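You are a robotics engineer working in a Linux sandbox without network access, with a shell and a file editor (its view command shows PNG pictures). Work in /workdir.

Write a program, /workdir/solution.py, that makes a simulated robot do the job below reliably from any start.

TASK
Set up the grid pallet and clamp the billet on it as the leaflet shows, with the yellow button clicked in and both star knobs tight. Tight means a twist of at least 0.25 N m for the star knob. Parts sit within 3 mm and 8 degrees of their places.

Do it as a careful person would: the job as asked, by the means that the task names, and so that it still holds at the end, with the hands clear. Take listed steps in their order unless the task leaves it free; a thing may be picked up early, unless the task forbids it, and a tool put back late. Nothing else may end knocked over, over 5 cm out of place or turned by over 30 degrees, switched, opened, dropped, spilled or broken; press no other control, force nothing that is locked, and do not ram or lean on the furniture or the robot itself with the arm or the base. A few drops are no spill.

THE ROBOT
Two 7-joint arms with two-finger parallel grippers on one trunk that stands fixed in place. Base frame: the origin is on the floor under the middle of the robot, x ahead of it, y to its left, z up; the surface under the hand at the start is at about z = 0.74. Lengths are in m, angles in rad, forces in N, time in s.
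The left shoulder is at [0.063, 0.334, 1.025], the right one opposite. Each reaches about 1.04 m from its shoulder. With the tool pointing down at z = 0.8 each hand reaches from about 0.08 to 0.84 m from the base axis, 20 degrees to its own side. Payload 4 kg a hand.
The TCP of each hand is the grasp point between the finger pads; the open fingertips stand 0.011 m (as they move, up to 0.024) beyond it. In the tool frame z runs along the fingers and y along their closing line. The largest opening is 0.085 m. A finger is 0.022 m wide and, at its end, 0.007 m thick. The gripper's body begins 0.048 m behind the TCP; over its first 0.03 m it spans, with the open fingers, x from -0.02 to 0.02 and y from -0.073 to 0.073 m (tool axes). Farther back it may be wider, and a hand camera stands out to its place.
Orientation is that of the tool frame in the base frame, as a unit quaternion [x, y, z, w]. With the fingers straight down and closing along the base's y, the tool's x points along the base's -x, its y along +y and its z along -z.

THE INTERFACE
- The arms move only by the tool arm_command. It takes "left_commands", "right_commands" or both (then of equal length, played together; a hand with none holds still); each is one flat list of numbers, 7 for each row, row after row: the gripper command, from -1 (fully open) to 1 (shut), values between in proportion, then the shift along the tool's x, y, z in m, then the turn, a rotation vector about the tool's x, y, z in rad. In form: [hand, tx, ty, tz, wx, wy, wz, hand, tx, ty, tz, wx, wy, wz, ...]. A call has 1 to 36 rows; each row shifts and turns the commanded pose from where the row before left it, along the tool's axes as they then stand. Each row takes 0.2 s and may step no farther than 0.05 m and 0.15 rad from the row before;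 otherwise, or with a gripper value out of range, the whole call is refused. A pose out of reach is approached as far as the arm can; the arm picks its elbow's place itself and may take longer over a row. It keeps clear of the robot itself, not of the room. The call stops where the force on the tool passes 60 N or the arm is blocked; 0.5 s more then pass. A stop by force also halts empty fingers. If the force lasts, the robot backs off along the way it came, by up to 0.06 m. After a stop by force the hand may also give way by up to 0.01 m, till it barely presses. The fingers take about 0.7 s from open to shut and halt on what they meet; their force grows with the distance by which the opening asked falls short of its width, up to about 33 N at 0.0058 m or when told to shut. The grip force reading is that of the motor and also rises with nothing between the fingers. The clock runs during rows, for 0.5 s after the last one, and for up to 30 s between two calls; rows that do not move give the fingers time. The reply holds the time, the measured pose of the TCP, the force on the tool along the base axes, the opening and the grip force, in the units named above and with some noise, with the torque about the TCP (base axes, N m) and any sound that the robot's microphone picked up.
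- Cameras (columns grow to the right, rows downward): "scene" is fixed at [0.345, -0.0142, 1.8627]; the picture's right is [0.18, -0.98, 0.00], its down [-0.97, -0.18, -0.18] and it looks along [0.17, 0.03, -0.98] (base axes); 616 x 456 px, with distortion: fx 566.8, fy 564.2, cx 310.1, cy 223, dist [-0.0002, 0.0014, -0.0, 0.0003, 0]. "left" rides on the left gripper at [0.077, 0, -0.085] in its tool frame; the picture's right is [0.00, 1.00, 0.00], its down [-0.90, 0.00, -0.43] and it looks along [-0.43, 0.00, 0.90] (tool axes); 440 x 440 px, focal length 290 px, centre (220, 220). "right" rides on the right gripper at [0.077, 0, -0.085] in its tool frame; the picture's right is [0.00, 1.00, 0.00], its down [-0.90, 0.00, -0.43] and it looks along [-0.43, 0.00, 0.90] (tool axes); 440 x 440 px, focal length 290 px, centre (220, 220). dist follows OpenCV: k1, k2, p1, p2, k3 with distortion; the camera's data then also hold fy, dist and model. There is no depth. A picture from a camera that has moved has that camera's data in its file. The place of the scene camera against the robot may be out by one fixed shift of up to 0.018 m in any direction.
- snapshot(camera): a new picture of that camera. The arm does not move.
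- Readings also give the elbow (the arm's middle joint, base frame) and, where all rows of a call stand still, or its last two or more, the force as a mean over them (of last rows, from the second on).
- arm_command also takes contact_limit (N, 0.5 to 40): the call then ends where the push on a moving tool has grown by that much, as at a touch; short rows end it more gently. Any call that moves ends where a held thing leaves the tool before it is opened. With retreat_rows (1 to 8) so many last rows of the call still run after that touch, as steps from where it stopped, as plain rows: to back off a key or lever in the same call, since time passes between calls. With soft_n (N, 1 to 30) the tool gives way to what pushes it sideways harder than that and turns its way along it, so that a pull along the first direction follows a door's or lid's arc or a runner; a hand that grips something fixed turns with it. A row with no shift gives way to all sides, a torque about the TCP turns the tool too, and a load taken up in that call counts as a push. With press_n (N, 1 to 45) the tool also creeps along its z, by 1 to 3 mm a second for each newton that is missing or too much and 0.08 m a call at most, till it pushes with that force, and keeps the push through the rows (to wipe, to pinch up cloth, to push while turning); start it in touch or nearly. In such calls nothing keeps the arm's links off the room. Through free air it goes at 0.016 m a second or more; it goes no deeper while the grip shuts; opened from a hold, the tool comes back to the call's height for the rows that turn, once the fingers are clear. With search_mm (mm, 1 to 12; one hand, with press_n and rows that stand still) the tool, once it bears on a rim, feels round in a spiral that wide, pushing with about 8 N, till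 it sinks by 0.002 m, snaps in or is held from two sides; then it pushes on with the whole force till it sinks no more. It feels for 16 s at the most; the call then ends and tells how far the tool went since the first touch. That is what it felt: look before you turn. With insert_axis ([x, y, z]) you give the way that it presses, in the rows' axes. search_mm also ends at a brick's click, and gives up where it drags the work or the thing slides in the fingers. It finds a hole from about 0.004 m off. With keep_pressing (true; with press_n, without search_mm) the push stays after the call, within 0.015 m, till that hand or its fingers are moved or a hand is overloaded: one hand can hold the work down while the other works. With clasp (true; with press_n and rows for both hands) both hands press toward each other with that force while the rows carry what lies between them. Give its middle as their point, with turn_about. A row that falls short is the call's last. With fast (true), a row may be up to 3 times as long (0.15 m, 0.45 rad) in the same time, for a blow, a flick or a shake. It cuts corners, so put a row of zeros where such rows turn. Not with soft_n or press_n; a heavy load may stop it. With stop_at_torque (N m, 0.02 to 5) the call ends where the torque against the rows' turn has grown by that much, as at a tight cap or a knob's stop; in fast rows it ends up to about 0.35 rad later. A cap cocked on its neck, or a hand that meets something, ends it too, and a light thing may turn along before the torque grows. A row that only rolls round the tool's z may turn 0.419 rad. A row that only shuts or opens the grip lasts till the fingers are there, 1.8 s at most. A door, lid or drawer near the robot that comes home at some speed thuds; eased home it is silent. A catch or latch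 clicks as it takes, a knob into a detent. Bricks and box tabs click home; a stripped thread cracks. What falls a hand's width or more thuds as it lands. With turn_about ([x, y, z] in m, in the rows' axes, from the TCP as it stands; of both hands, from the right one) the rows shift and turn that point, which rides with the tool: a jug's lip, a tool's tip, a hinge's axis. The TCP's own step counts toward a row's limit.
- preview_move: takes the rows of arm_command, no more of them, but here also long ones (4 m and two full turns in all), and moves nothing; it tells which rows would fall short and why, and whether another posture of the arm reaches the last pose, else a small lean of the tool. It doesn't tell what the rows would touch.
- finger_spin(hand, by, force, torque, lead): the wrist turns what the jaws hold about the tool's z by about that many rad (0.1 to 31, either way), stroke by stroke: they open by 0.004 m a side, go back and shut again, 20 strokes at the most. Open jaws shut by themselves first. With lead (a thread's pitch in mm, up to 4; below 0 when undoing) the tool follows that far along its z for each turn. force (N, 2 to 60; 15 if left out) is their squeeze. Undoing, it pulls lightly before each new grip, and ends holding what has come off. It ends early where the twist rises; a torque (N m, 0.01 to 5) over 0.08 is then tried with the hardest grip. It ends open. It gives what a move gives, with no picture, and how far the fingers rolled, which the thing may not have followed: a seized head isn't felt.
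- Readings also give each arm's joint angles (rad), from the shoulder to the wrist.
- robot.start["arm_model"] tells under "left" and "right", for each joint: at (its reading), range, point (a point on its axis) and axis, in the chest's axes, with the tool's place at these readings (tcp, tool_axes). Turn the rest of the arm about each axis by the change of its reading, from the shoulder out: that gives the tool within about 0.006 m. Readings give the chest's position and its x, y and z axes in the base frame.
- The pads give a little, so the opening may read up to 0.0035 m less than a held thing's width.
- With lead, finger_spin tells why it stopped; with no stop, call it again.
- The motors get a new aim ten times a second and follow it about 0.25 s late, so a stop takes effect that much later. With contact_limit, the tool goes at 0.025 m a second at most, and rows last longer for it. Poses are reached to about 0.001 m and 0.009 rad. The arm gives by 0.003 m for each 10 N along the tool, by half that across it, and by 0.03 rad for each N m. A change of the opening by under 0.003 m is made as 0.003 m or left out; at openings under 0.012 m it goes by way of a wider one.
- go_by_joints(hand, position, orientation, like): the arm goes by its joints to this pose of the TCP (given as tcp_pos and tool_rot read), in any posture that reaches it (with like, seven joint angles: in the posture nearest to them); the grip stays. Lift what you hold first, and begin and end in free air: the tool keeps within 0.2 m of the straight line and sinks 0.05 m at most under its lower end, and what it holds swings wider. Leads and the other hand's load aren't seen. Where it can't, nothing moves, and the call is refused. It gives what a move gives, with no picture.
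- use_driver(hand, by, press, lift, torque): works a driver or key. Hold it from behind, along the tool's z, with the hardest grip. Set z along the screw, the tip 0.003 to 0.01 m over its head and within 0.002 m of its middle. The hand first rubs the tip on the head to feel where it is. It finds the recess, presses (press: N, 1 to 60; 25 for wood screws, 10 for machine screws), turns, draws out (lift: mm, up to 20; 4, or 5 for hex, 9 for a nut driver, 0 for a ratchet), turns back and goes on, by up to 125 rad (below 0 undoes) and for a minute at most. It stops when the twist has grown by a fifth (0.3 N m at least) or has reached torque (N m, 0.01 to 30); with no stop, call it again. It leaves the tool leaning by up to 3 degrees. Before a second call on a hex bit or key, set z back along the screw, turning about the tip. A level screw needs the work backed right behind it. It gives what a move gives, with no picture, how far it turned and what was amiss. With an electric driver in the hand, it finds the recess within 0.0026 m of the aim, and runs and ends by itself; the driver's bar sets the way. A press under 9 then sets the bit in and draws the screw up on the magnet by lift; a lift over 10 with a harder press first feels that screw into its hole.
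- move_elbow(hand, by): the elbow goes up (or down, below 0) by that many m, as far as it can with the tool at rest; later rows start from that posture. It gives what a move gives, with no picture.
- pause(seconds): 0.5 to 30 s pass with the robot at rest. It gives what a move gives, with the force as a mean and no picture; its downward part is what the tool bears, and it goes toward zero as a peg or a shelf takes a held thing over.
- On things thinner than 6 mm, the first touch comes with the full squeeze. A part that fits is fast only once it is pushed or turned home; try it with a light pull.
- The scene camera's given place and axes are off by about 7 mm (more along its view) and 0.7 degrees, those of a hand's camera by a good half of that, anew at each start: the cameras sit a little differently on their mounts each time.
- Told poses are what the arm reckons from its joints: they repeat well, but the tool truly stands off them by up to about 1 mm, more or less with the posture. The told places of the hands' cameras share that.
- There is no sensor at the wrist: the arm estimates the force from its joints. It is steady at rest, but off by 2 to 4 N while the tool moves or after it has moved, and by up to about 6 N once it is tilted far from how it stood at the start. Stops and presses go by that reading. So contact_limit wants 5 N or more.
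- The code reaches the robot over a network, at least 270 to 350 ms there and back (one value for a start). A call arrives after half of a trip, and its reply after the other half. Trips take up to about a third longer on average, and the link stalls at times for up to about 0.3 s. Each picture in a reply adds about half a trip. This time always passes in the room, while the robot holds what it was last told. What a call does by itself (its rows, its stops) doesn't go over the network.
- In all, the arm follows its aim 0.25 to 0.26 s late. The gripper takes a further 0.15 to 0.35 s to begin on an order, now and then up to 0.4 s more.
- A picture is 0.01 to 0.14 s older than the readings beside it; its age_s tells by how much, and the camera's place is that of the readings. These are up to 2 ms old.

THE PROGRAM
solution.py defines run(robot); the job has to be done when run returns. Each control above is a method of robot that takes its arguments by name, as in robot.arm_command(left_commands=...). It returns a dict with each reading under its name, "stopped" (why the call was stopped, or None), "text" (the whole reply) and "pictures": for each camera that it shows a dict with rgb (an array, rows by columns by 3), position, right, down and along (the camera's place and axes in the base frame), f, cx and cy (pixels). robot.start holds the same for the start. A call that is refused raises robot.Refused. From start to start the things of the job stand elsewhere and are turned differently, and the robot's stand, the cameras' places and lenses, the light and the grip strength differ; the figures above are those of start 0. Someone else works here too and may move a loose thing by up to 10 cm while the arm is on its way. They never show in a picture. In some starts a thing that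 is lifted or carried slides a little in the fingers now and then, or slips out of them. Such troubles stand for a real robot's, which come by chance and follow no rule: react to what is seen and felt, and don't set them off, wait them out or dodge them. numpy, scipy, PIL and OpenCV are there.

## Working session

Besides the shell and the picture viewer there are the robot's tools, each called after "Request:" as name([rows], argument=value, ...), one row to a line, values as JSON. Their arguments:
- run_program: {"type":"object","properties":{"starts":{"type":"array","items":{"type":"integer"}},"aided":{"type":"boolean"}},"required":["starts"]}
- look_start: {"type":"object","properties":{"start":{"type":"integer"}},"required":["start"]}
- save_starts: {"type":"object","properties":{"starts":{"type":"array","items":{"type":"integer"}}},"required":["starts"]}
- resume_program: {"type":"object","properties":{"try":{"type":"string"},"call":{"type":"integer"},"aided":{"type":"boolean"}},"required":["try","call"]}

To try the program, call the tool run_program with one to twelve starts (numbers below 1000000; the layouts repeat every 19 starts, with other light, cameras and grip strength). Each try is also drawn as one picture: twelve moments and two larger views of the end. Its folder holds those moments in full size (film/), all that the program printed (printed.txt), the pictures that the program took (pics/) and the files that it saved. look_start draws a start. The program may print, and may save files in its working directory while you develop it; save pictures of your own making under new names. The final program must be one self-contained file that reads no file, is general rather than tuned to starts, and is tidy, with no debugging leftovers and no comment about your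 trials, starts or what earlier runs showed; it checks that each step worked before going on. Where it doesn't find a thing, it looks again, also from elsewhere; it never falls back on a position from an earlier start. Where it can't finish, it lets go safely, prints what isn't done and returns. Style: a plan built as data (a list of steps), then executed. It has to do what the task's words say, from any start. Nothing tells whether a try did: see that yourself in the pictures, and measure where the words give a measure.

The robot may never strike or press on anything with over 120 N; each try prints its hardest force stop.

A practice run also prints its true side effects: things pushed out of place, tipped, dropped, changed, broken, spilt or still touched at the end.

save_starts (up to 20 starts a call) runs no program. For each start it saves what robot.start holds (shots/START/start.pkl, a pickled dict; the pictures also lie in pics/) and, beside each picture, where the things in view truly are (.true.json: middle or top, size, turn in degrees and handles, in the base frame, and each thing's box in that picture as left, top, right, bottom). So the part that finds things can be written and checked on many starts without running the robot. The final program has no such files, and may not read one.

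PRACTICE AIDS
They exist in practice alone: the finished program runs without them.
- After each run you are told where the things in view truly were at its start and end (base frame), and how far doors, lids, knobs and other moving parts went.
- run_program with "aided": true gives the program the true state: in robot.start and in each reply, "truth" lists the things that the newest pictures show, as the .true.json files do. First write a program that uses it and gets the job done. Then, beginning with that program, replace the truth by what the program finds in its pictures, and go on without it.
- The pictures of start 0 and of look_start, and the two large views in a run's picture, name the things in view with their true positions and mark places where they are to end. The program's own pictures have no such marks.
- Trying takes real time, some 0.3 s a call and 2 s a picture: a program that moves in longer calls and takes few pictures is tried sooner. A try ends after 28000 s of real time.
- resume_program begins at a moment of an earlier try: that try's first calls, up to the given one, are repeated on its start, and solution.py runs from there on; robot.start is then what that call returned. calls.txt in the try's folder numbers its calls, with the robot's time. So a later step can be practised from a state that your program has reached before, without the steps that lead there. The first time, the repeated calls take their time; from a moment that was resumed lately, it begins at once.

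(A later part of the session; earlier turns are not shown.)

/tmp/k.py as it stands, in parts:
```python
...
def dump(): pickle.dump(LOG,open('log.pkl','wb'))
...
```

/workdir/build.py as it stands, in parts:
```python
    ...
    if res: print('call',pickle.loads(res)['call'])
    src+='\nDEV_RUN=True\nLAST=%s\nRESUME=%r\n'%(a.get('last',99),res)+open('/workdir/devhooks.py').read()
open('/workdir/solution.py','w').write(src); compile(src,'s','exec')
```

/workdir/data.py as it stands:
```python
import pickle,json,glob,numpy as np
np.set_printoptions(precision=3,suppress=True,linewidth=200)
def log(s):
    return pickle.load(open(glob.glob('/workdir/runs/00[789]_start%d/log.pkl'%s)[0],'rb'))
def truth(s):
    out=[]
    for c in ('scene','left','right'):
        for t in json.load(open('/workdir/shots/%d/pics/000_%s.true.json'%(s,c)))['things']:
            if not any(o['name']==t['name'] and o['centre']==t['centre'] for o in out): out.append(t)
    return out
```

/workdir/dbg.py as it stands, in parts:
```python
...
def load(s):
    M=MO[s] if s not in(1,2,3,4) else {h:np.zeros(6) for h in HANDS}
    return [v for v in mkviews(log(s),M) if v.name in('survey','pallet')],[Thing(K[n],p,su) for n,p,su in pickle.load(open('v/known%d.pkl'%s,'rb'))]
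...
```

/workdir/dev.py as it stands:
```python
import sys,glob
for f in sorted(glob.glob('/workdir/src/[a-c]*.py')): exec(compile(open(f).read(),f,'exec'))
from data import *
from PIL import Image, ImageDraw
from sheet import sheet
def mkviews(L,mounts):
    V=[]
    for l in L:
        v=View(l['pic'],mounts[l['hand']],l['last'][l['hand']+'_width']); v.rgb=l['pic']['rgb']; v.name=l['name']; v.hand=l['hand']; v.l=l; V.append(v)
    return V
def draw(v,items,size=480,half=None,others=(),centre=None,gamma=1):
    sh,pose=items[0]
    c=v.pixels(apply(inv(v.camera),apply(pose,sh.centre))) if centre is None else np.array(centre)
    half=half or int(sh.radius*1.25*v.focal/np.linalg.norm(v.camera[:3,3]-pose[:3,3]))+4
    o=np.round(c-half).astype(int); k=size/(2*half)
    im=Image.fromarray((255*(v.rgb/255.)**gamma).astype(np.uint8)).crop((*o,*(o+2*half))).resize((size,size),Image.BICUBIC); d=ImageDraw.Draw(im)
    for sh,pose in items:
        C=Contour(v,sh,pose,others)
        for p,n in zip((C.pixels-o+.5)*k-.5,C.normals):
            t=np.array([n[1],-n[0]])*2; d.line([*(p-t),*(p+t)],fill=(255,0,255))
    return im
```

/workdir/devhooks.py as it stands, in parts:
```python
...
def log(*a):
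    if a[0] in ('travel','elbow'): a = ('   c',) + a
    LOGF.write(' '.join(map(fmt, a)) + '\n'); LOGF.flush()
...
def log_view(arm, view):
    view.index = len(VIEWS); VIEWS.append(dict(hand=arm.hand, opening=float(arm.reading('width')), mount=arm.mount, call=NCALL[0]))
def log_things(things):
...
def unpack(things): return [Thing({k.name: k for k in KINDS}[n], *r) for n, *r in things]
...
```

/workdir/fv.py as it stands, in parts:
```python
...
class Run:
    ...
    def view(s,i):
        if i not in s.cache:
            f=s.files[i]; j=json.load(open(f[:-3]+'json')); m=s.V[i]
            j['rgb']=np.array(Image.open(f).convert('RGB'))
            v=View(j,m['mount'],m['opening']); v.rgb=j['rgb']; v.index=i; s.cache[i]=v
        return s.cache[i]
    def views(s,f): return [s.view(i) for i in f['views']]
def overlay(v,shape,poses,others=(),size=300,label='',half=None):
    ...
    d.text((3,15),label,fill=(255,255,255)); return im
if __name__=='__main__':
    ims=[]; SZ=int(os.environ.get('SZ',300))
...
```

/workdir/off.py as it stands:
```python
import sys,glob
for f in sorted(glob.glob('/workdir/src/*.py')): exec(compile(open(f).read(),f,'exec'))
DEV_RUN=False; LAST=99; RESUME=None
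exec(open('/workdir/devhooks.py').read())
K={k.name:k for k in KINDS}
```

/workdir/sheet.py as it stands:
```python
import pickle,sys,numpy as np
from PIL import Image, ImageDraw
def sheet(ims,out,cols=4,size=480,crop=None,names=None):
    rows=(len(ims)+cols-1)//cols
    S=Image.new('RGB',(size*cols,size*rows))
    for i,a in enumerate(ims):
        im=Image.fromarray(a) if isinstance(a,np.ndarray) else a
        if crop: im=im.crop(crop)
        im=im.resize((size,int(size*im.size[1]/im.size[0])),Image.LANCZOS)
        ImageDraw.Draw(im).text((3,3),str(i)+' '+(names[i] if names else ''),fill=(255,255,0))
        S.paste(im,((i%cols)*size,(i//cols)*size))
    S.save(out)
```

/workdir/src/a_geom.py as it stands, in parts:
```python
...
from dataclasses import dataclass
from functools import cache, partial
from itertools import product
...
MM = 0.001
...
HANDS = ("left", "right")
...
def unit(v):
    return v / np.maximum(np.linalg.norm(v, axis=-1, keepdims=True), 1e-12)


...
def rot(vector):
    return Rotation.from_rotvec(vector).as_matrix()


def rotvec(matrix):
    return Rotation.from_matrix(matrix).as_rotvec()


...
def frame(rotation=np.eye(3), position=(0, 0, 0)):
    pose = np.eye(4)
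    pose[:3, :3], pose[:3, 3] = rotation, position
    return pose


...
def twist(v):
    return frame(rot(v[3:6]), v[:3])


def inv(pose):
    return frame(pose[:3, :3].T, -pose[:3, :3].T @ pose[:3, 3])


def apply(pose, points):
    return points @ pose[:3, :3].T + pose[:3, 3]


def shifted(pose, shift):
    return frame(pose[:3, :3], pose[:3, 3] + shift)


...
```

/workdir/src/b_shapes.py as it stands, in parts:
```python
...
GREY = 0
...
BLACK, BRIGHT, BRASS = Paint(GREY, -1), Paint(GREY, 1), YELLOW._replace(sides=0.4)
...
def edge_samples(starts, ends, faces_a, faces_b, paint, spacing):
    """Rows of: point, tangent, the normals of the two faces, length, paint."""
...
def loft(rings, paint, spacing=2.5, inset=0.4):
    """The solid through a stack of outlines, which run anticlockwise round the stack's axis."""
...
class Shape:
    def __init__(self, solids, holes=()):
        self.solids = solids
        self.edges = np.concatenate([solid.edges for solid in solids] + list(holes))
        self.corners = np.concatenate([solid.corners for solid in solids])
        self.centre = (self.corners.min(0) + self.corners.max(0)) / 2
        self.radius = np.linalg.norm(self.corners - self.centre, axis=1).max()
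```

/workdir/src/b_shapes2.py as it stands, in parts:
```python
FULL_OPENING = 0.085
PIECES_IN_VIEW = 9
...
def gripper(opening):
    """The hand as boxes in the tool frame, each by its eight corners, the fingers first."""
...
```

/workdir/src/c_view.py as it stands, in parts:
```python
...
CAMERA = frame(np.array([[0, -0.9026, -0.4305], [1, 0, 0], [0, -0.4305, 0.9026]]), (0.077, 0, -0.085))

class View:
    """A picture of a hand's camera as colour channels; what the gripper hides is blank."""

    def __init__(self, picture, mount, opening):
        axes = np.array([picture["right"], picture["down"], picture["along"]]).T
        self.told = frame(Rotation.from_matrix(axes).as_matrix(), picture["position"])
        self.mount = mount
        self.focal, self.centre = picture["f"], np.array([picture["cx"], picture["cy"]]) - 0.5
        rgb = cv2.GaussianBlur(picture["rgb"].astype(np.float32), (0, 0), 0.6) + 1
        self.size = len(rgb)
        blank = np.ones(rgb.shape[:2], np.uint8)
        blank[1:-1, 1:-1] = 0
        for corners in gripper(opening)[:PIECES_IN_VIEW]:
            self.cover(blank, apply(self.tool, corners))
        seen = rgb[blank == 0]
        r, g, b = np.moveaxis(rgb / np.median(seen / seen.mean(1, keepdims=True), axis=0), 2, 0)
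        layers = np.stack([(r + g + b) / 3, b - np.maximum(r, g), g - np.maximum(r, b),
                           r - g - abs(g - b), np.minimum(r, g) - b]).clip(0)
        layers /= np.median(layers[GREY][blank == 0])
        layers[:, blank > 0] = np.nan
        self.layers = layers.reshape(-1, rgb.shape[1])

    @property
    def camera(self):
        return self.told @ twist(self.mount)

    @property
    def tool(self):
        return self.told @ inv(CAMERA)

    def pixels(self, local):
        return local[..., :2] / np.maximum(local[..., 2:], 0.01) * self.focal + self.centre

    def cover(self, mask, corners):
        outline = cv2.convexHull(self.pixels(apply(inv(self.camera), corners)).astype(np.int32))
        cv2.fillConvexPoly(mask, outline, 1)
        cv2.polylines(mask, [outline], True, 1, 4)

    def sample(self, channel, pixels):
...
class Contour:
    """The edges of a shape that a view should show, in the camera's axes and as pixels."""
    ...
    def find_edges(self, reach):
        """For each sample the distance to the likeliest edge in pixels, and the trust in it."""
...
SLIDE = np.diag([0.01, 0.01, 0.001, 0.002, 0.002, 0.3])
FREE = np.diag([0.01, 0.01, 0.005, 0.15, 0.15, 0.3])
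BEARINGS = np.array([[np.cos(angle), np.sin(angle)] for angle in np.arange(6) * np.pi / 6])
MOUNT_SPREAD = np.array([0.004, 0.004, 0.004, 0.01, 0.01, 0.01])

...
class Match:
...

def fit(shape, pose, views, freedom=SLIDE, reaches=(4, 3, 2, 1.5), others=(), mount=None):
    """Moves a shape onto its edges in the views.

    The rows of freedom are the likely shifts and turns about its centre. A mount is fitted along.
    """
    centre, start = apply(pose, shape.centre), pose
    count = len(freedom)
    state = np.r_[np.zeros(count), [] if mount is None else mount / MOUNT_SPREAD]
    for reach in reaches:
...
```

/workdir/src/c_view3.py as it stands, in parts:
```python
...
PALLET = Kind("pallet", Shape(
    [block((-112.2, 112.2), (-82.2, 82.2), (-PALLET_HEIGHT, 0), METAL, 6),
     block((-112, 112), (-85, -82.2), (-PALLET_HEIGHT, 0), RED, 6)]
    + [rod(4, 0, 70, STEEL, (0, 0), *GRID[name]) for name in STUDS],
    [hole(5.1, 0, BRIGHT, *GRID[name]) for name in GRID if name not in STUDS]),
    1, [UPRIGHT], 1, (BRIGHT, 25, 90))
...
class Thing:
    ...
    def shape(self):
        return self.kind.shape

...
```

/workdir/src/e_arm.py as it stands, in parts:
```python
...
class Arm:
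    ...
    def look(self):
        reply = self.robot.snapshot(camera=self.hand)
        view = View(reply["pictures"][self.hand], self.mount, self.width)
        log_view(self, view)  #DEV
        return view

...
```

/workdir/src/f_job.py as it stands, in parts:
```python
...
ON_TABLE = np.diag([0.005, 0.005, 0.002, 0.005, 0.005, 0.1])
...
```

```bash
cd /workdir; export OMP_NUM_THREADS=1 OPENBLAS_NUM_THREADS=1; cat runs/013_start4/pics/003_right.json 2>/dev/null | tr -d ' \n'; ls runs/013_start4/pics | sed -n 7,10p; python3 - <<'E'
from dev import *
for s in (2,4,7):
    L=log(s); print(L[0].keys())
    for h in HANDS:
        o=[]
        for l in L:
            if l['hand']!=h: continue
            st=l['last']; p=l['pic']; tool=frame(Rotation.from_quat(st[h+'_tool_rot']).as_matrix(),st[h+'_tcp_pos'])
            cam=inv(tool)@frame(np.array([p['right'],p['down'],p['along']]).T,p['position'])
            o.append(np.r_[cam[:3,3],rotvec(cam[:3,:3]@CAMERA[:3,:3].T)]*1000)
        print(s,h,len(o),np.mean(o,0).round(1),np.std(o,0).round(1))
print(L[0]['pic']['position'],L[0]['pic']['right'],L[0]['last']['right_tcp_pos'],L[0]['last']['right_tool_rot'])
E
```

```text
004_right.json
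004_right.png
006_right.json
006_right.png
dict_keys(['name', 'hand', 'pic', 'pose', 'last'])
2 left 6 [ 76.5  -0.3 -84.4  -0.8  -0.8  -0.2] [0.2 0.4 0.2 0.7 1.  0.8]
2 right 6 [ 75.9   0.8 -81.5  -0.    0.1  -1.3] [0.3 0.4 0.3 0.7 1.2 0.9]
dict_keys(['name', 'hand', 'pic', 'pose', 'last'])
4 left 6 [ 77.1  -0.1 -84.3  -0.2   2.5  -1.2] [0.2 0.4 0.1 1.1 0.5 0.9]
4 right 6 [ 76.2  -0.2 -84.3   0.2   1.7  -0.5] [0.2 0.3 0.3 1.  0.8 1.1]
dict_keys(['name', 'hand', 'pic', 'pose', 'last'])
7 left 14 [ 76.9   0.2 -84.4   0.5   0.7   0.1] [0.4 0.3 0.3 0.9 1.3 0.7]
7 right 14 [ 76.8  -0.8 -83.9  -0.    1.   -0.8] [0.4 0.5 0.3 1.  1.1 0.9]
[0.47  0.419 1.159] [ 0.003 -1.    -0.002] [0.4019, -0.0796, 1.0674] [0.999, -0.001, 0.049, 0.0]
```

```bash
cd /workdir; export OMP_NUM_THREADS=1 OPENBLAS_NUM_THREADS=1; cat runs/013_start4/pics/004_right.json | tr -d ' \n'; echo; cat runs/013_start4/pics/006_right.json | tr -d ' \n'; python3 - <<'E'
from dev import *
L=log(7)
for l in L[:3]: print([list(map(float,l['pic'][k])) for k in ('position','right','down','along')], l['last'][l['hand']+'_tcp_pos'], l['last'][l['hand']+'_tool_rot'], l['pic']['age_s'])
print(l['last']['text'])
E
grep -n "snapshot" -B6 -A6 runs/008_start7/solution.py | head -50
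```

```text
{"position":[0.4991,-0.0803,1.1597],"right":[-0.001,-1.0,-0.0002],"down":[-0.9901,0.001,0.1407],"along":[-0.1407,0.0004,-0.9901],"f":290.2,"cx":220.0,"cy":220.0,"age_s":0.044}
{"position":[0.4985,-0.3005,1.1596],"right":[-0.0003,-1.0,-0.0016],"down":[-0.99,0.0001,0.1409],"along":[-0.1409,0.0016,-0.99],"f":290.2,"cx":220.0,"cy":220.0,"age_s":0.028}[[0.4705, 0.4193, 1.1588], [0.0025, -1.0, -0.0017], [-0.9408, -0.0029, 0.3388], [-0.3388, 0.0008, -0.9408]] [0.4022, 0.4199, 1.0672] [0.999, 0.001, 0.049, -0.001] 0.047
[[0.4699, -0.0786, 1.1585], [0.0005, -1.0, -0.0012], [-0.941, -0.0009, 0.3385], [-0.3385, 0.0009, -0.941]] [0.4019, -0.0796, 1.0674] [0.999, -0.001, 0.049, 0.0] 0.023
[[0.4702, 0.2195, 1.1586], [0.0032, -1.0, -0.0011], [-0.9408, -0.0034, 0.3389], [-0.3389, 0.0, -0.9408]] [0.4019, 0.2197, 1.0673] [0.999, 0.001, 0.049, -0.001] 0.031
time_s: 9.1
left_tcp_pos: [0.4019, 0.2197, 1.0673]
left_tool_rot: [0.999, 0.001, 0.049, -0.001]
left_force: [-0.8, -2.5, 1.8]
left_ft_torque: [0.08, -0.25, -0.07]
left_width: 0.0852
left_gripper_force: 0.2
left_joint angles: [0.689, 0.051, 0.375, 1.747, 0.014, 1.255, -0.323]
left_elbow: [0.0822, 0.319, 1.445]
right_tcp_pos: [0.4011, -0.3003, 1.0681]
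right_tool_rot: [0.999, 0.0, 0.049, -0.001]
right_force: [-0.1, 1.0, -1.0]
right_ft_torque: [-0.09, 0.03, 0.03]
right_width: 0.0852
right_gripper_force: 0.0
right_joint angles: [0.161, 0.012, 0.07, 1.782, 0.007, 1.25, -0.091]
right_elbow: [0.066, -0.335, 1.4459]
left joints allow a turn about the tool's z of: [3.316, -2.618]
right joints allow a turn about the tool's z of: [2.967, -3.142]
chest position: [0.0001, -0.0001, 1.0247]
chest axes: [[1.0, -0.0001, 0.0], [0.0001, 1.0, 0.0], [0.0, 0.0, 1.0]]
139-            s.last=s.r.arm_command(**{h+'_commands':rows_along(s.cmd[h],p[i:i+36],s.g[h]) for h,p in P.items()})
140-            for h in P: s.cmd[h]=P[h][i:i+36][-1]
141-        for h in P:
142-            e=s.pose(h); log(h,n,np.round((e-s.cmd[h])[:3,3]*1000,1),np.round(rotvec(e[:3,:3]@s.cmd[h][:3,:3].T),3),s.last['stopped'],s.last['time_s'],s.last[h+'_joint angles'])
143-            if np.linalg.norm((e-s.cmd[h])[:3,3])>0.005 or np.linalg.norm(rotvec(e[:3,:3]@s.cmd[h][:3,:3].T))>0.03: log(s.last['text'].split('\n')[-1]); s.cmd[h]=e
144-    def shot(s,h,name):
145:        p=s.r.snapshot(camera=h)['pictures'][h]
146-        LOG.append(dict(name=name,hand=h,pic=p,pose=s.pose(h),last={k:v for k,v in s.last.items() if k!='pictures'}))
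147-    def look(s,h,pt,yaw,tilt,d,name,roll=0):
148-        R=tool_rotation(yaw,tilt,roll); s.go({h:frame(R,np.array(pt)-d*(R@ALONG)-R@CAM)}); s.shot(h,name)
149-def cam(x,y,z,yaw,tilt): R=tool_rotation(yaw,tilt); return frame(R,np.array([x,y,z])-R@CAM)
150-def survey(b):
151-    # first turn the way the wrist allows
```

```bash
cd /workdir; export OMP_NUM_THREADS=1 OPENBLAS_NUM_THREADS=1; cat > fg.py <<'E'
from fv import *
ims=[]
for run,i in (('013_start0',13),('013_start4',13),('013_start2',17)):
    R=Run(run); v=R.view(i); v.mount=R.V[21 if R.V[21]['hand']==R.V[i]['hand'] else (15 if R.V[i]['hand']=='left' else 19)]['mount']
    v.mount=[m['mount'] for m in R.V if m['hand']==R.V[i]['hand']][-1]
    for box in ((40,250,160,400),(280,250,400,400)):
        k=4; im=Image.fromarray((255*(v.rgb/255.)**0.55).astype(np.uint8)).crop(box).resize((480,600),Image.BICUBIC); d=ImageDraw.Draw(im)
        for c in gripper(0.0851)[[0,4]]:
            for p in v.pixels(apply(inv(v.camera)@v.tool,c)):
                p=(p+.5-box[:2])*k-.5; d.ellipse([*(p-2),*(p+2)],outline=(255,0,255))
        ims.append(im)
sheet(ims,'v/a.png',4,480)
E
python3 fg.py
```

```text
(no output)
```

View /workdir/v/a.png

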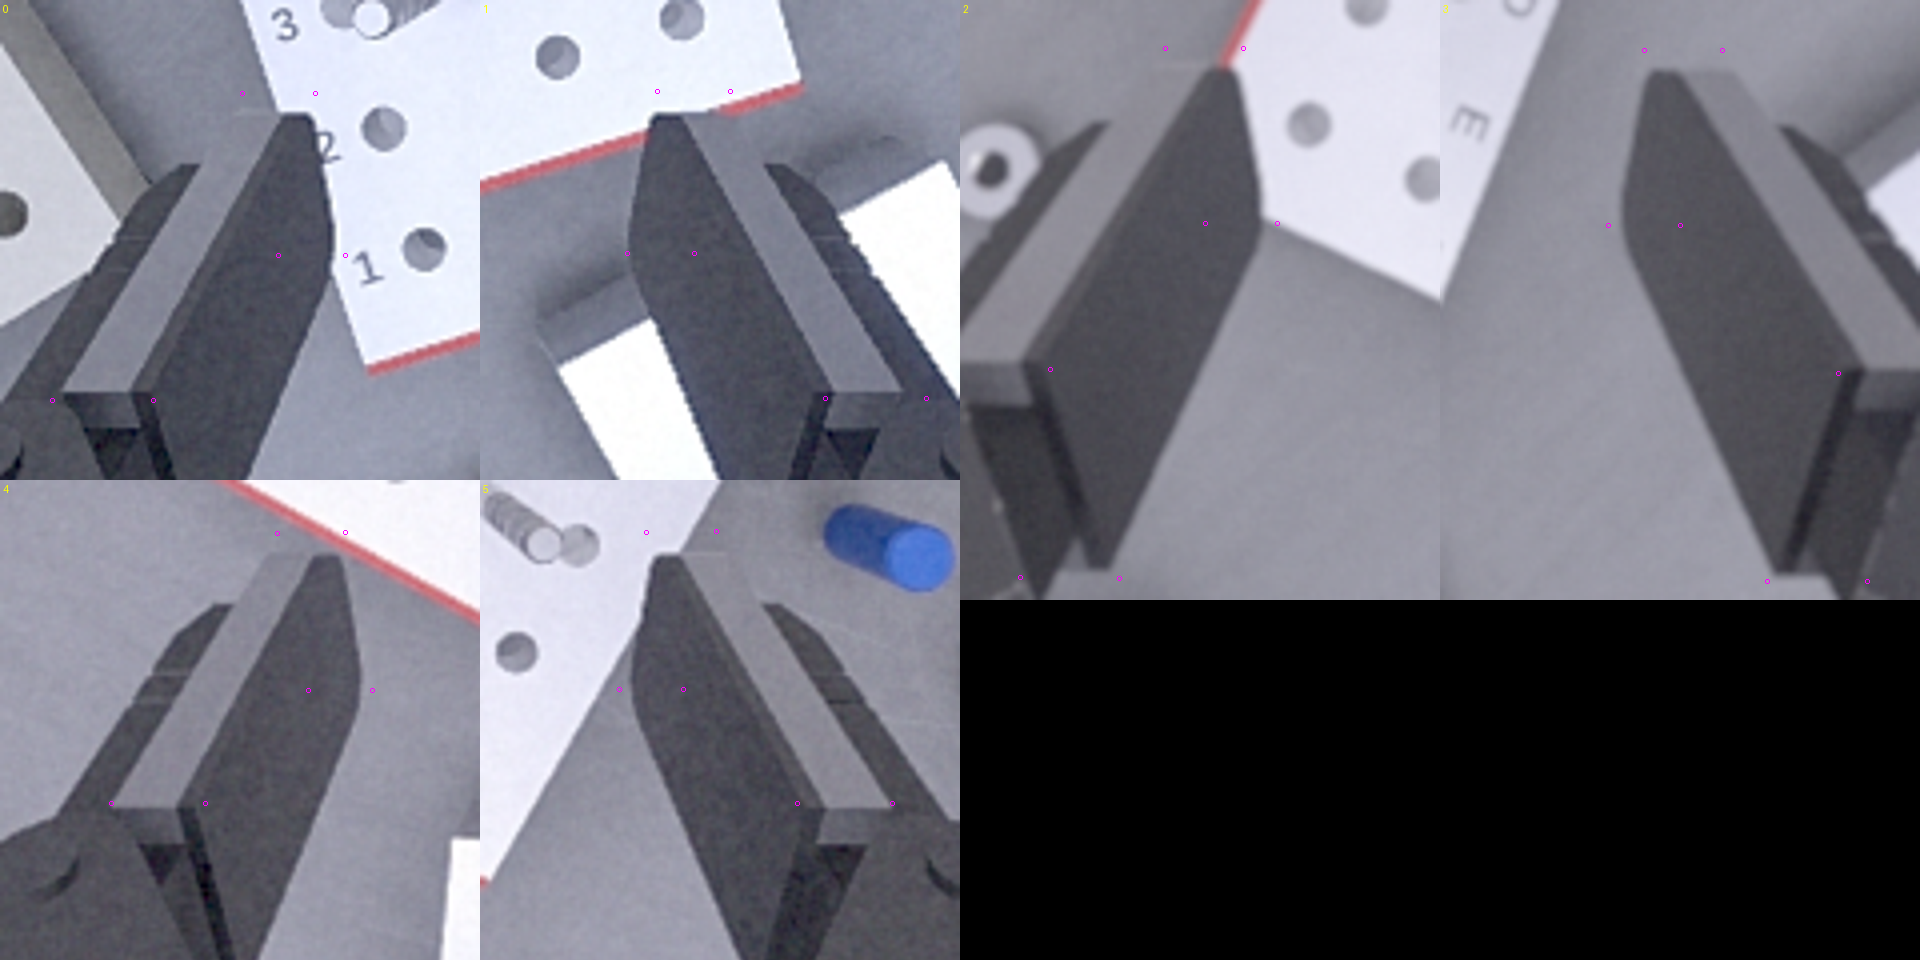

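```bash
cd /workdir; export OMP_NUM_THREADS=1 OPENBLAS_NUM_THREADS=1; python3 - <<'E'
def sub(f,a,b):
    s=open(f).read(); assert a in s,(f,a); open(f,'w').write(s.replace(a,b))
s=open('src/c_view.py').read()
a=s.index('class View:'); b=s.index('    def pixels(self')
s=s[:a]+'''class View:
    """A picture of a hand's camera, with the pose of the tool and the opening of its fingers."""

    def __init__(self, picture, tool, mount, opening=None):
        axes = np.array([picture["right"], picture["down"], picture["along"]]).T
        self.told = frame(Rotation.from_matrix(axes).as_matrix(), picture["position"])
        self.picture, self.tool, self.mount, self.opening = picture, tool, mount, opening
        self.focal, self.centre = picture["f"], np.array([picture["cx"], picture["cy"]]) - 0.5
        self.size = len(picture["rgb"])

    @cached_property
    def layers(self):
        """Brightness and the depth of each colour, one below the other; what the gripper hides is blank."""
        rgb = cv2.GaussianBlur(self.picture["rgb"].astype(np.float32), (0, 0), 0.6) + 1
        blank = np.ones(rgb.shape[:2], np.uint8)
        blank[1:-1, 1:-1] = 0
        for corners in () if self.opening is None else gripper(self.opening)[:PIECES_IN_VIEW]:
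            self.cover(blank, apply(self.tool, corners))
        seen = rgb[blank == 0]
        r, g, b = np.moveaxis(rgb / np.median(seen / seen.mean(1, keepdims=True), axis=0), 2, 0)
        layers = np.stack([(r + g + b) / 3, b - np.maximum(r, g), g - np.maximum(r, b),
                           r - g - abs(g - b), np.minimum(r, g) - b]).clip(0)
        layers /= np.median(layers[GREY][blank == 0])
        layers[:, blank > 0] = np.nan
        return layers.reshape(-1, rgb.shape[1])

    @property
    def camera(self):
        return self.told @ twist(self.mount)

'''+s[b:]
a=s.index('def fit(')
s=s[:a]+'''def measure_edges(contour, reach):
    """For each sample the distance to its edge, the trust in that edge, and its weight in a fit."""
    distance, trust = contour.find_edges(reach)
    spread = 1.8 + 30 * (0.25 * MM * contour.gain) ** 2
    return distance, trust, contour.weights * contour.exactness * trust / spread / (1 + (2.5 * distance / reach) ** 2)


def fit(shape, pose, views, freedom=SLIDE, reaches=(4, 3, 2, 1.5), others=(), mount=None, fingers=None):
    """Moves a shape onto its edges in the views.

    The rows of freedom are the likely shifts and turns about its centre. A camera's mount is fitted along,
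    and is then also held by a view of the fingers.
    """
    centre, start = apply(pose, shape.centre), pose
    count = len(freedom)
    state = np.r_[np.zeros(count), [] if mount is None else mount / MOUNT_SPREAD]
    for reach in reaches:
        normal, gradient = np.eye(len(state)), -state
        found, total = np.zeros(len(BEARINGS)), np.full(len(BEARINGS), 8.0)
        contours = [Contour(view, shape, pose, others) for view in views]
        for contour in contours + ([Contour(fingers, FINGER_PADS, fingers.tool)] if fingers else []):
            if not len(contour.index):
                continue
            distance, trust, weights = measure_edges(contour, reach)
            camera = contour.view.camera
            across = contour.across @ camera[:3, :3].T
            slopes = np.c_[across, np.cross(apply(camera, contour.points) - centre, across)] @ freedom.T
            if contour.view is fingers:
                slopes, weights = 0 * slopes, FINGER_WEIGHT * weights
            if mount is not None:
                slopes = np.c_[slopes, -np.c_[contour.across, np.cross(contour.points, contour.across)] * MOUNT_SPREAD]
            slopes *= contour.gain[:, None]
            normal += slopes.T @ (slopes * weights[:, None])
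            gradient = gradient + slopes.T @ (weights * distance)
            slack = (0.7 + 0.4 * MM * contour.gain) / contour.exactness ** 0.3
            shares = contour.weights[:, None] * (unit(across[:, :2]) @ BEARINGS.T) ** 2
            found += (trust * np.exp(-0.5 * (distance / slack) ** 2)) @ shares
            total += shares.sum(0)
        state = state + np.linalg.solve(normal, gradient)
        move = state[:count] @ freedom
        pose = frame(rot(move[3:]), centre + move[:3]) @ shifted(start, -centre)
        if mount is not None:
            mount[:] = state[count:] * MOUNT_SPREAD
    support = (found.sum() / total.sum() + (found / total).min()) / 2
    return Match(pose, support, (support - 0.45) * total.mean())


def view_of_fingers(views):
    """The mean of views with the fingers wide open: they stay sharp in it, and all else fades."""
    last = views[-1]
    rgb = np.mean([view.picture["rgb"] for view in views if view.opening > FULL_OPENING - MM], axis=0)
    return View({**last.picture, "rgb": rgb}, last.tool, last.mount)
'''
s=s.replace('MOUNT_SPREAD = np.array([0.004, 0.004, 0.004, 0.01, 0.01, 0.01])','MOUNT_SPREAD = np.array([0.004, 0.004, 0.008, 0.01, 0.01, 0.01])\nFINGER_WEIGHT = 20')
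open('src/c_view.py','w').write(s)
sub('src/a_geom.py','cache, partial','cache, cached_property, partial')
open('src/b_shapes2.py','a').write('''

def finger_pads(tip=10.3,length=37.5,inner=42.55,thick=1.3,half=11,corner=2.0):
    """The dark inner faces of the open fingers."""
    outline = [(-half, tip - length), (half, tip - length), (half, tip - corner), (half - corner, tip), (corner - half, tip), (-half, tip - corner)]
    return Shape([loft([[(x, y, z) for x, z in outline] for y in ys], BLACK, 1.0)
                  for ys in ((inner + thick, inner), (-inner, -inner - thick))])


FINGER_PADS = finger_pads()
''')
sub('src/e_arm.py','''        reply = self.robot.snapshot(camera=self.hand)
        view = View(reply["pictures"][self.hand], self.mount, self.width)''','''        self.reply = self.robot.snapshot(camera=self.hand)
        view = View(self.reply["pictures"][self.hand], self.pose, self.mount, self.width)''')
sub('devhooks.py',"mount=arm.mount, call","mount=arm.mount, tool=view.tool, call")
sub('fv.py',"v=View(j,m['mount'],m['opening']);","v=View(j,m.get('tool'),m['mount'],m['opening']); v.tool=m.get('tool',v.told@inv(CAMERA));")
sub('dev.py',"v=View(l['pic'],mounts[l['hand']],l['last'][l['hand']+'_width']);","v=View(l['pic'],l['pose'],mounts[l['hand']],l['last'][l['hand']+'_width']);")
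E
cat > fg.py <<'E'
from dev import *
import dev
MO=pickle.load(open('mounts.pkl','rb'))
ims=[];D=[]
import os
if not os.path.exists('v/fv.pkl'):
    out={}
    for s in [0]+list(range(5,19)):
        V=mkviews(log(s),MO[s])
        for h in HANDS:
            W=[v for v in V if v.hand==h and v.opening>0.084]
            f=view_of_fingers(W); off=np.mean([apply(inv(v.tool),v.told[:3,3]) for v in W],0)
            out[s,h]=(f.picture,f.told@inv(frame(CAMERA[:3,:3],off)))
    pickle.dump(out,open('v/fv.pkl','wb'))
F=pickle.load(open('v/fv.pkl','rb'))
kw=dict((a.split('=')[0],float(a.split('=')[1])) for a in sys.argv[1:])
dev.FINGER_PADS=FINGER_PADS=finger_pads(**kw)
for (s,h),(p,tool) in F.items():
    m=np.zeros(6); f=View(p,tool,m); f.rgb=p['rgb']
    M=fit(FINGER_PADS,tool,[],SLIDE,(16,12,9,6,4,3,2,1.5),mount=m,fingers=f)
    g=View(p,tool,MO[s][h])
    tcp=lambda v:apply(inv(v.camera),tool[:3,3])*1000
    D.append(np.r_[tcp(f)-tcp(g),(m-MO[s][h])[3:]*1000,M.support,tcp(f)])
    if len(ims)<4: ims+=[draw(f,[(FINGER_PADS,tool)],480,80,centre=c,gamma=.55) for c in((110,330),(330,330))]
D=np.array(D); print(np.median(D,0).round(2),D.std(0).round(2),D[:,6].min()); 
if not kw: print(D[:,:7].round(1)[::2])
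sheet(ims,'v/a.png',4,480)
E
python3 fg.py
```

```text
[ -0.22  -0.71   0.6    1.43   0.22  -0.78   0.78  -0.76  32.15 110.64] [0.48 0.47 0.87 7.7  7.17 3.41 0.07 2.04 2.65 3.51] 0.547145245676273
[[ -0.6  -1.2   0.1   2.2  -2.5  -0.8   0.8]
 [ -0.2  -0.8   0.8   1.7   0.6   1.    0.8]
 [ -0.3  -0.8   0.4   3.6   0.6  -1.1   0.8]
 [ -0.1  -1.1  -0.1   2.1  -0.9  -1.7   0.7]
 [ -0.4  -0.2   1.6  -1.8   0.9  -0.2   0.8]
 [  0.5  -0.5   0.3  -0.5   0.8   0.7   0.8]
 [ -0.3  -1.    0.4   0.2  -3.    0.4   0.8]
 [ -0.7  -0.6  -0.1   1.6  -5.9   4.6   0.8]
 [ -0.5  -0.7   1.1   1.3  -1.3  -1.8   0.7]
 [ -0.2  -1.1   0.4   3.6   1.   -0.7   0.7]
 [ -0.4  -0.3   1.3  -1.3  -3.1  -1.1   0.8]
 [  0.6  -0.4   0.4   4.6   3.6  -4.6   0.6]
 [  0.2   0.1   0.8  -1.2   0.8  -0.9   0.8]
 [ -1.    0.1   0.1  36.5 -30.7   8.1   0.5]
 [  0.   -1.    0.3   1.2  -1.   -0.1   0.8]]
```

View /workdir/v/a.png

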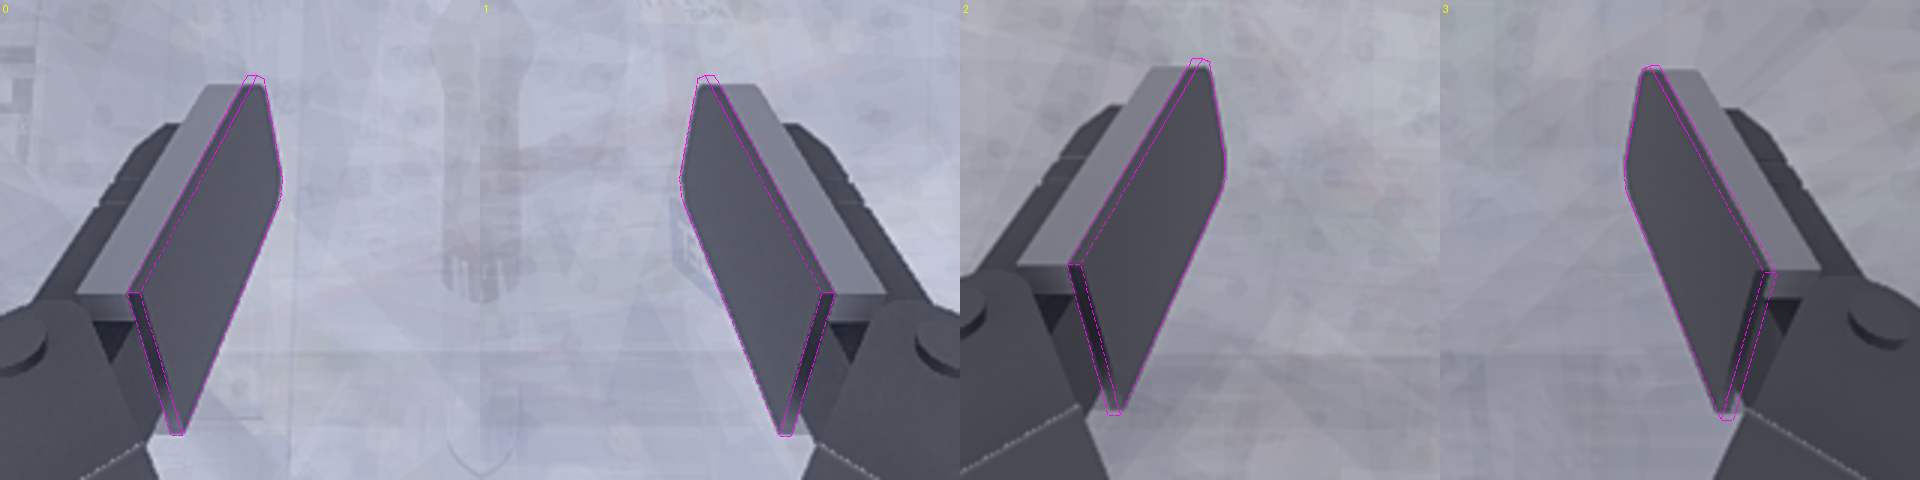

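```bash
cd /workdir; export OMP_NUM_THREADS=1 OPENBLAS_NUM_THREADS=1; python3 - <<'E'
s=open('src/b_shapes2.py').read(); s=s[:s.index('def finger_pads')]
s+='''def finger_pads(tip=9.3,length=37.5,inner=42.55,thick=1.3,half=11,corner=2.0,body=7.5):
    """The dark inner faces of the open fingers."""
    outline = [(-half, tip - length), (half, tip - length), (half, tip - corner), (half - corner, tip), (corner - half, tip), (-half, tip - corner)]
    shape = Shape([loft([[(x, y, z) for x, z in outline] for y in ys], BLACK, 1.0)
                   for ys in ((inner + thick, inner), (-inner, -inner - thick))])
    x, y, z = shape.edges[:, :3].T / MM
    shape.edges = shape.edges[(z > tip - length + 3) & ((x < half - corner) | (abs(y) > inner + thick / 2) & (z < tip - corner))]
    return shape


FINGER_PADS = finger_pads()
'''
open('src/b_shapes2.py','w').write(s)
E
for a in tip=10.3 tip=9.3 tip=8.3 "tip=9.3 thick=1.0" "tip=9.3 thick=1.6" "tip=9.3 inner=42.8" "tip=9.3 inner=42.3" "tip=9.3 half=10.7"; do echo -n "$a "; python3 fg.py $a; done; python3 fg.py
```

```text
tip=10.3 [ -0.26  -0.68   0.72  -0.06  -0.43  -0.3    0.89  -0.84  32.15 110.62] [0.46 0.45 0.89 1.98 1.85 1.19 0.01 2.12 2.68 3.61] 0.843281494052653
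tip=9.3 [ -0.26  -1.12   1.61  -0.18  -0.42  -0.29   0.89  -0.84  31.72 111.52] [0.46 0.45 0.89 1.98 1.85 1.19 0.02 2.12 2.68 3.61] 0.8433048547650355
tip=8.3 [ -0.25  -1.55   2.51  -0.22  -0.44  -0.3    0.89  -0.84  31.28 112.42] [0.46 0.45 0.89 1.98 1.83 1.19 0.01 2.12 2.69 3.61] 0.8433239395453431
tip=9.3 thick=1.0 [ -0.26  -1.35   1.51   1.14  -0.24  -0.43   0.87  -0.84  31.47 111.4 ] [0.46 0.45 0.89 2.12 2.   1.21 0.01 2.11 2.67 3.61] 0.8237878511997325
tip=9.3 thick=1.6 [ -0.25  -0.87   1.74  -0.13  -0.57  -0.31   0.89  -0.85  31.98 111.63] [0.46 0.44 0.89 2.19 1.85 1.24 0.02 2.13 2.7  3.61] 0.8395975995332711
tip=9.3 inner=42.8 [ -0.24  -1.     2.33   0.09  -0.46  -0.36   0.89  -0.85  31.86 112.21] [0.46 0.44 0.89 1.93 1.81 1.19 0.01 2.13 2.7  3.63] 0.8420316925226392
tip=9.3 inner=42.3 [ -0.26  -1.24   0.9   -0.32  -0.48  -0.37   0.89  -0.84  31.58 110.82] [0.46 0.45 0.89 2.03 1.88 1.21 0.02 2.11 2.67 3.59] 0.8435020270938185
tip=9.3 half=10.7 [ -0.26  -1.19   1.61   1.3   -0.7   -0.38   0.87  -0.84  31.64 111.5 ] [0.46 0.44 0.89 2.3  1.9  1.25 0.01 2.12 2.68 3.61] 0.8281882761745971
[ -0.26  -1.12   1.61  -0.18  -0.42  -0.29   0.89  -0.84  31.72 111.52] [0.46 0.45 0.89 1.98 1.85 1.19 0.02 2.12 2.68 3.61] 0.8433048547650355
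[[-0.6 -1.5  0.9  1.4 -2.8 -0.5  0.8]
 [-0.2 -1.1  1.4  0.7  0.6  1.   0.9]
 [-0.3 -1.2  1.2  2.4 -0.1 -0.6  0.9]
 [-0.1 -1.4  0.4  0.8 -1.2 -1.8  0.9]
 [-0.4 -0.5  2.3 -1.9  0.9 -0.2  0.9]
 [ 0.5 -1.   1.2 -0.9  0.8  0.8  0.9]
 [-0.3 -1.3  1.1 -0.2 -3.   0.5  0.9]
 [-0.7 -1.1  0.8  0.7 -4.   1.7  0.9]
 [-0.6 -0.9  1.6 -0.2 -2.6 -0.5  0.9]
 [-0.3 -1.4  1.   2.3 -0.3  0.3  0.9]
 [-0.4 -0.7  2.1 -1.8 -2.7 -1.4  0.9]
 [ 0.5 -1.1  1.7  2.7  1.3 -0.4  0.9]
 [ 0.2 -0.3  1.6 -2.3  0.4  0.   0.9]
 [-0.3 -0.5  2.1 -0.6 -3.   0.9  0.9]
 [ 0.  -1.3  1.   0.8 -1.  -0.2  0.9]]
```

```bash
cd /workdir; export OMP_NUM_THREADS=1 OPENBLAS_NUM_THREADS=1; python3 - <<'E'
def sub(f,a,b):
    s=open(f).read(); assert a in s,(f,a); open(f,'w').write(s.replace(a,b))
s=open('src/b_shapes2.py').read(); s=s[:s.index('def finger_pads')]
s+='''def finger_pad(side):
    """The edges of the dark inner face of a wide open finger."""
    starts = np.array([(11, 43.85, -23), (-11, 42.55, -23), (-8, 42.55, 11.2)]) * [MM, side * MM, MM]
    spans, outward = np.array([31 * Z, 31 * Z, 16 * X]) * MM, np.array([X, -X, Z])
    return edge_samples(starts, starts + spans, [-side * Y] * 3, side * Y + 0.01 * outward, BLACK, 1.0)


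FINGER_PADS = Shape([], [finger_pad(1), finger_pad(-1)])
'''
open('src/b_shapes2.py','w').write(s)
sub('src/b_shapes.py','[solid.corners for solid in solids])','[solid.corners for solid in solids] or [self.edges[:, :3]])')
E
cat > fg2.py <<'E'
from dev import *
MO=pickle.load(open('mounts.pkl','rb')); D=[]
for s in range(19):
    V=mkviews(log(s),{h:np.zeros(6) for h in HANDS})
    for h in HANDS:
        W=[v for v in V if v.hand==h and v.opening>0.084]; out=[]
        for U in ([v for v in W if v.name=='survey'],W):
            f=view_of_fingers(U); m=f.mount=np.zeros(6)
            M=fit(FINGER_PADS,f.tool,[],SLIDE,(16,12,9,6,4,3,2,1.5),mount=m,fingers=f)
            out.append(np.r_[apply(inv(f.camera),f.tool[:3,3]),rotvec(f.camera[:3,:3].T@f.tool[:3,:3]@CAMERA[:3,:3]),M.support/1000]*1000)
        D.append(np.r_[out[0][:6]-out[1][:6],out[0][6],out[1][6]])
D=np.array(D); print(D.mean(0),D.std(0),D[:,6:].min(0),abs(D).max(0))
E
python3 fg2.py
cat >> fv.py <<'E'
def recal(R):
    """finger-based mounts for a run"""
    R.mounts={}
    for h in HANDS:
        W=[R.view(i) for i,m in enumerate(R.V[:20]) if m['hand']==h and m['opening']>0.084]
        f=view_of_fingers(W); m=f.mount=np.zeros(6)
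        fit(FINGER_PADS,f.tool,[],SLIDE,(16,12,9,6,4,3,2,1.5),mount=m,fingers=f); R.mounts[h]=m
    old={h:[m['mount'] for m in R.V if m['hand']==h][-1] for h in HANDS}
    for m in R.V: m['mount']=R.mounts[m['hand']]
    R.cache={}
    return old
E
python3 - <<'E'
from fv import *
for s in (0,1,2,4):
    R=Run('013_start%d'%s); old=recal(R)
    pal=unpack(pickle.load(open(R.dir+'/state00.pkl','rb'))['things'])[0].pose
    for h in HANDS:
        V=[R.view(i) for i in range(20) if R.V[i]['hand']==h]
        M=fit(PALLET.shape,pal,V,ON_TABLE*3,(6,4,3,2,2,1.5,1.5,1.5))
        print(s,h,R.mounts[h]*1000,old[h]*1000,round(M.support,2),M.pose[:3,3]*1000)
        print('     z by view',np.array([fit(PALLET.shape,M.pose,[v],FREE,(4,3,2,1.5)).pose[2,3]*1000 for v in V[-4:]]).round(1))
E
```

```text
[-0.002  0.007 -0.019  0.094  0.052 -0.032  0.869  0.868] [0.008 0.016 0.023 0.512 0.339 0.449 0.105 0.106] [0.322 0.322] [0.022 0.061 0.081 1.423 0.952 1.23  0.909 0.912]
0 left [ 0.305 -3.628 -4.434 -0.865 -3.686  1.118] [-0.51  -4.035 -4.838 -1.635 -1.235  2.303] 0.93 [571.542   9.378 763.345]
     z by view [763.2 763.4 763.3 763.2]
0 right [ 1.834 -0.672 -5.242  6.662  0.812 -4.926] [ 1.488 -0.976 -5.475  8.039  1.004 -3.383] 0.85 [569.232   8.86  763.968]
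     z by view [763.6 763.7 763.7 763.8]
1 left [ 0.333  2.392 -0.957 -0.102 -6.332 -2.986] [ 1.261  2.515 -1.745  0.27  -9.942 -2.605] 0.91 [502.497 -69.167 764.036]
     z by view [763.8 763.6 763.7 763.9]
1 right [-1.54   3.137  5.89  -4.37   3.576 -1.173] [-1.262  2.916  4.582 -7.093  2.402 -1.295] 0.87 [501.961 -68.425 763.72 ]
     z by view [763.8 764.  763.5 763.5]
2 left [ 0.07  -0.456  5.12   7.451 -0.775 -1.734] [ 0.553 -0.22   4.18  10.24  -2.007 -0.092] 0.87 [569.008 -73.017 764.339]
     z by view [763.5 763.6 764.  764.1]
2 right [-1.079 -0.409 -8.652 -0.048 -4.703  1.089] [ -1.121  -0.715 -11.249  -0.431  -4.805   1.923] 0.89 [570.067 -74.719 761.319]
     z by view [761.  760.6 760.9 761.1]
4 left [ 0.022  1.911  5.21  -4.558 -3.001 -3.1  ] [-0.263  0.911  3.216 -7.713 -1.379 -1.811] 0.87 [ 662.126 -220.948  764.708]
     z by view [764.5 764.8 765.  764.6]
4 right [ -2.213   3.574   0.282   7.118  14.675 -48.325] [ 4.206  2.043  9.14  -7.27   2.822 -3.565] 0.24 [ 662.493 -219.753  766.316]
     z by view [767.9 773.5 772.7 772.4]
```

```bash
cd /workdir; export OMP_NUM_THREADS=1 OPENBLAS_NUM_THREADS=1; cat >> src/c_view.py <<'E'


def fit_mount(views):
    """Fits how a camera sits on its gripper to where its views show the fingers."""
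    fingers, tries = view_of_fingers(views), []
    for shift in product((-0.005, 0, 0.005), (-0.005, 0, 0.005), (-0.008, 0, 0.008)):
        fingers.mount = np.r_[shift, 0, 0, 0]
        match = fit(FINGER_PADS, fingers.tool, [], SLIDE, (10, 7, 5, 3, 2, 1.5), mount=fingers.mount, fingers=fingers)
        tries.append((match.support, fingers.mount))
    views[-1].mount[:] = max(tries, key=lambda entry: entry[0])[1]
E
python3 - <<'E'
s=open('fv.py').read(); s=s[:s.index('def recal')]
a=s.index("if __name__")
s=s[:a]+'''def recal(R):
    """finger-based mounts for an old run"""
    st=pickle.load(open('shots/%s/start.pkl'%R.dir.split('start')[-1],'rb'))
    for h in HANDS:
        m=np.zeros(6); idx=[i for i,v in enumerate(R.V) if v['hand']==h]
        off=apply(inv(frame(Rotation.from_quat(st[h+'_tool_rot']).as_matrix(),st[h+'_tcp_pos'])),np.array(st['pictures'][h]['position']))
        for i in idx:
            R.V[i]['mount']=m; R.cache.pop(i,None)
            if 'tool' not in R.V[i]: v=R.view(i); v.tool=v.told@inv(frame(CAMERA[:3,:3],off))
        fit_mount([R.view(i) for i in idx[:6]])
'''+s[a:]
open('fv.py','w').write(s)
E
cat > t11.py <<'E'
from fv import *
ims=[]
for s in (1,4):
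    R=Run('013_start%d'%s); recal(R)
    for n,f in enumerate(R.F):
        if f['kind']=='pallet': pal=f['pose']; continue
        if n>70 or f['label']!='placed' or len(f['views'])>1: continue
        V=R.views(f); P=fit(PALLET.shape,pal,V,ON_TABLE,(10,7,5,3,2,1.5)).pose; e=P@inv(pal)@f['prior']; k=K[f['kind']]
        M=fit(k.shape,e,V,FREE*[1,1,2,.1,.1,1],others=[Thing(PALLET,P)])
        print(s,n,f['kind'],P[2,3].round(4),(inv(e)@M.pose)[:3,3]*1000,round(M.support,2))
        if n in (22,40,47,61,68,29,36,50,57,64): ims.append(overlay(V[0],k.shape,[e],size=375,label=str(n)))
sheet(ims[:12],'v/a.png',4,375)
E
python3 t11.py
```

```text
1 7 rest pad 0.7647 [-1.268 -0.098  3.47 ] 0.52
1 15 rest pad 0.764 [-1.846 -0.312  4.111] 0.52
1 22 rest pad 0.7646 [-1.481 -0.508  3.086] 0.7
1 33 rest pad 0.7646 [-1.459 -0.317  4.261] 0.68
1 40 stop pin 0.7646 [ 0.711 -0.461 -1.534] 0.71
1 47 stop pin 0.7646 [ 0.632 -0.178 -1.882] 0.73
1 54 stop pin 0.7646 [ 0.641 -0.273 -2.212] 0.7
1 61 heel post 0.7647 [ 1.48  -0.419 -2.968] 0.79
1 68 heel post 0.7645 [ 0.484 -0.469 -1.827] 0.75
4 6 rest pad 0.764 [0.242 0.599 1.044] 0.6
4 13 rest pad 0.764 [-0.398  0.706  1.062] 0.37
4 22 rest pad 0.7638 [-1.588 -0.031  4.216] 0.59
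4 29 rest pad 0.7636 [-1.129 -0.292  6.001] 0.72
4 36 stop pin 0.7636 [ 0.113 -0.259 -0.375] 0.75
4 43 stop pin 0.764 [-0.443 -0.385  0.067] 0.74
4 50 stop pin 0.7639 [ 0.068 -0.003 -0.715] 0.78
4 57 heel post 0.7636 [-0.32  -0.389 -0.857] 0.77
4 64 heel post 0.7657 [ 1.729  0.287 -3.971] 0.79
```

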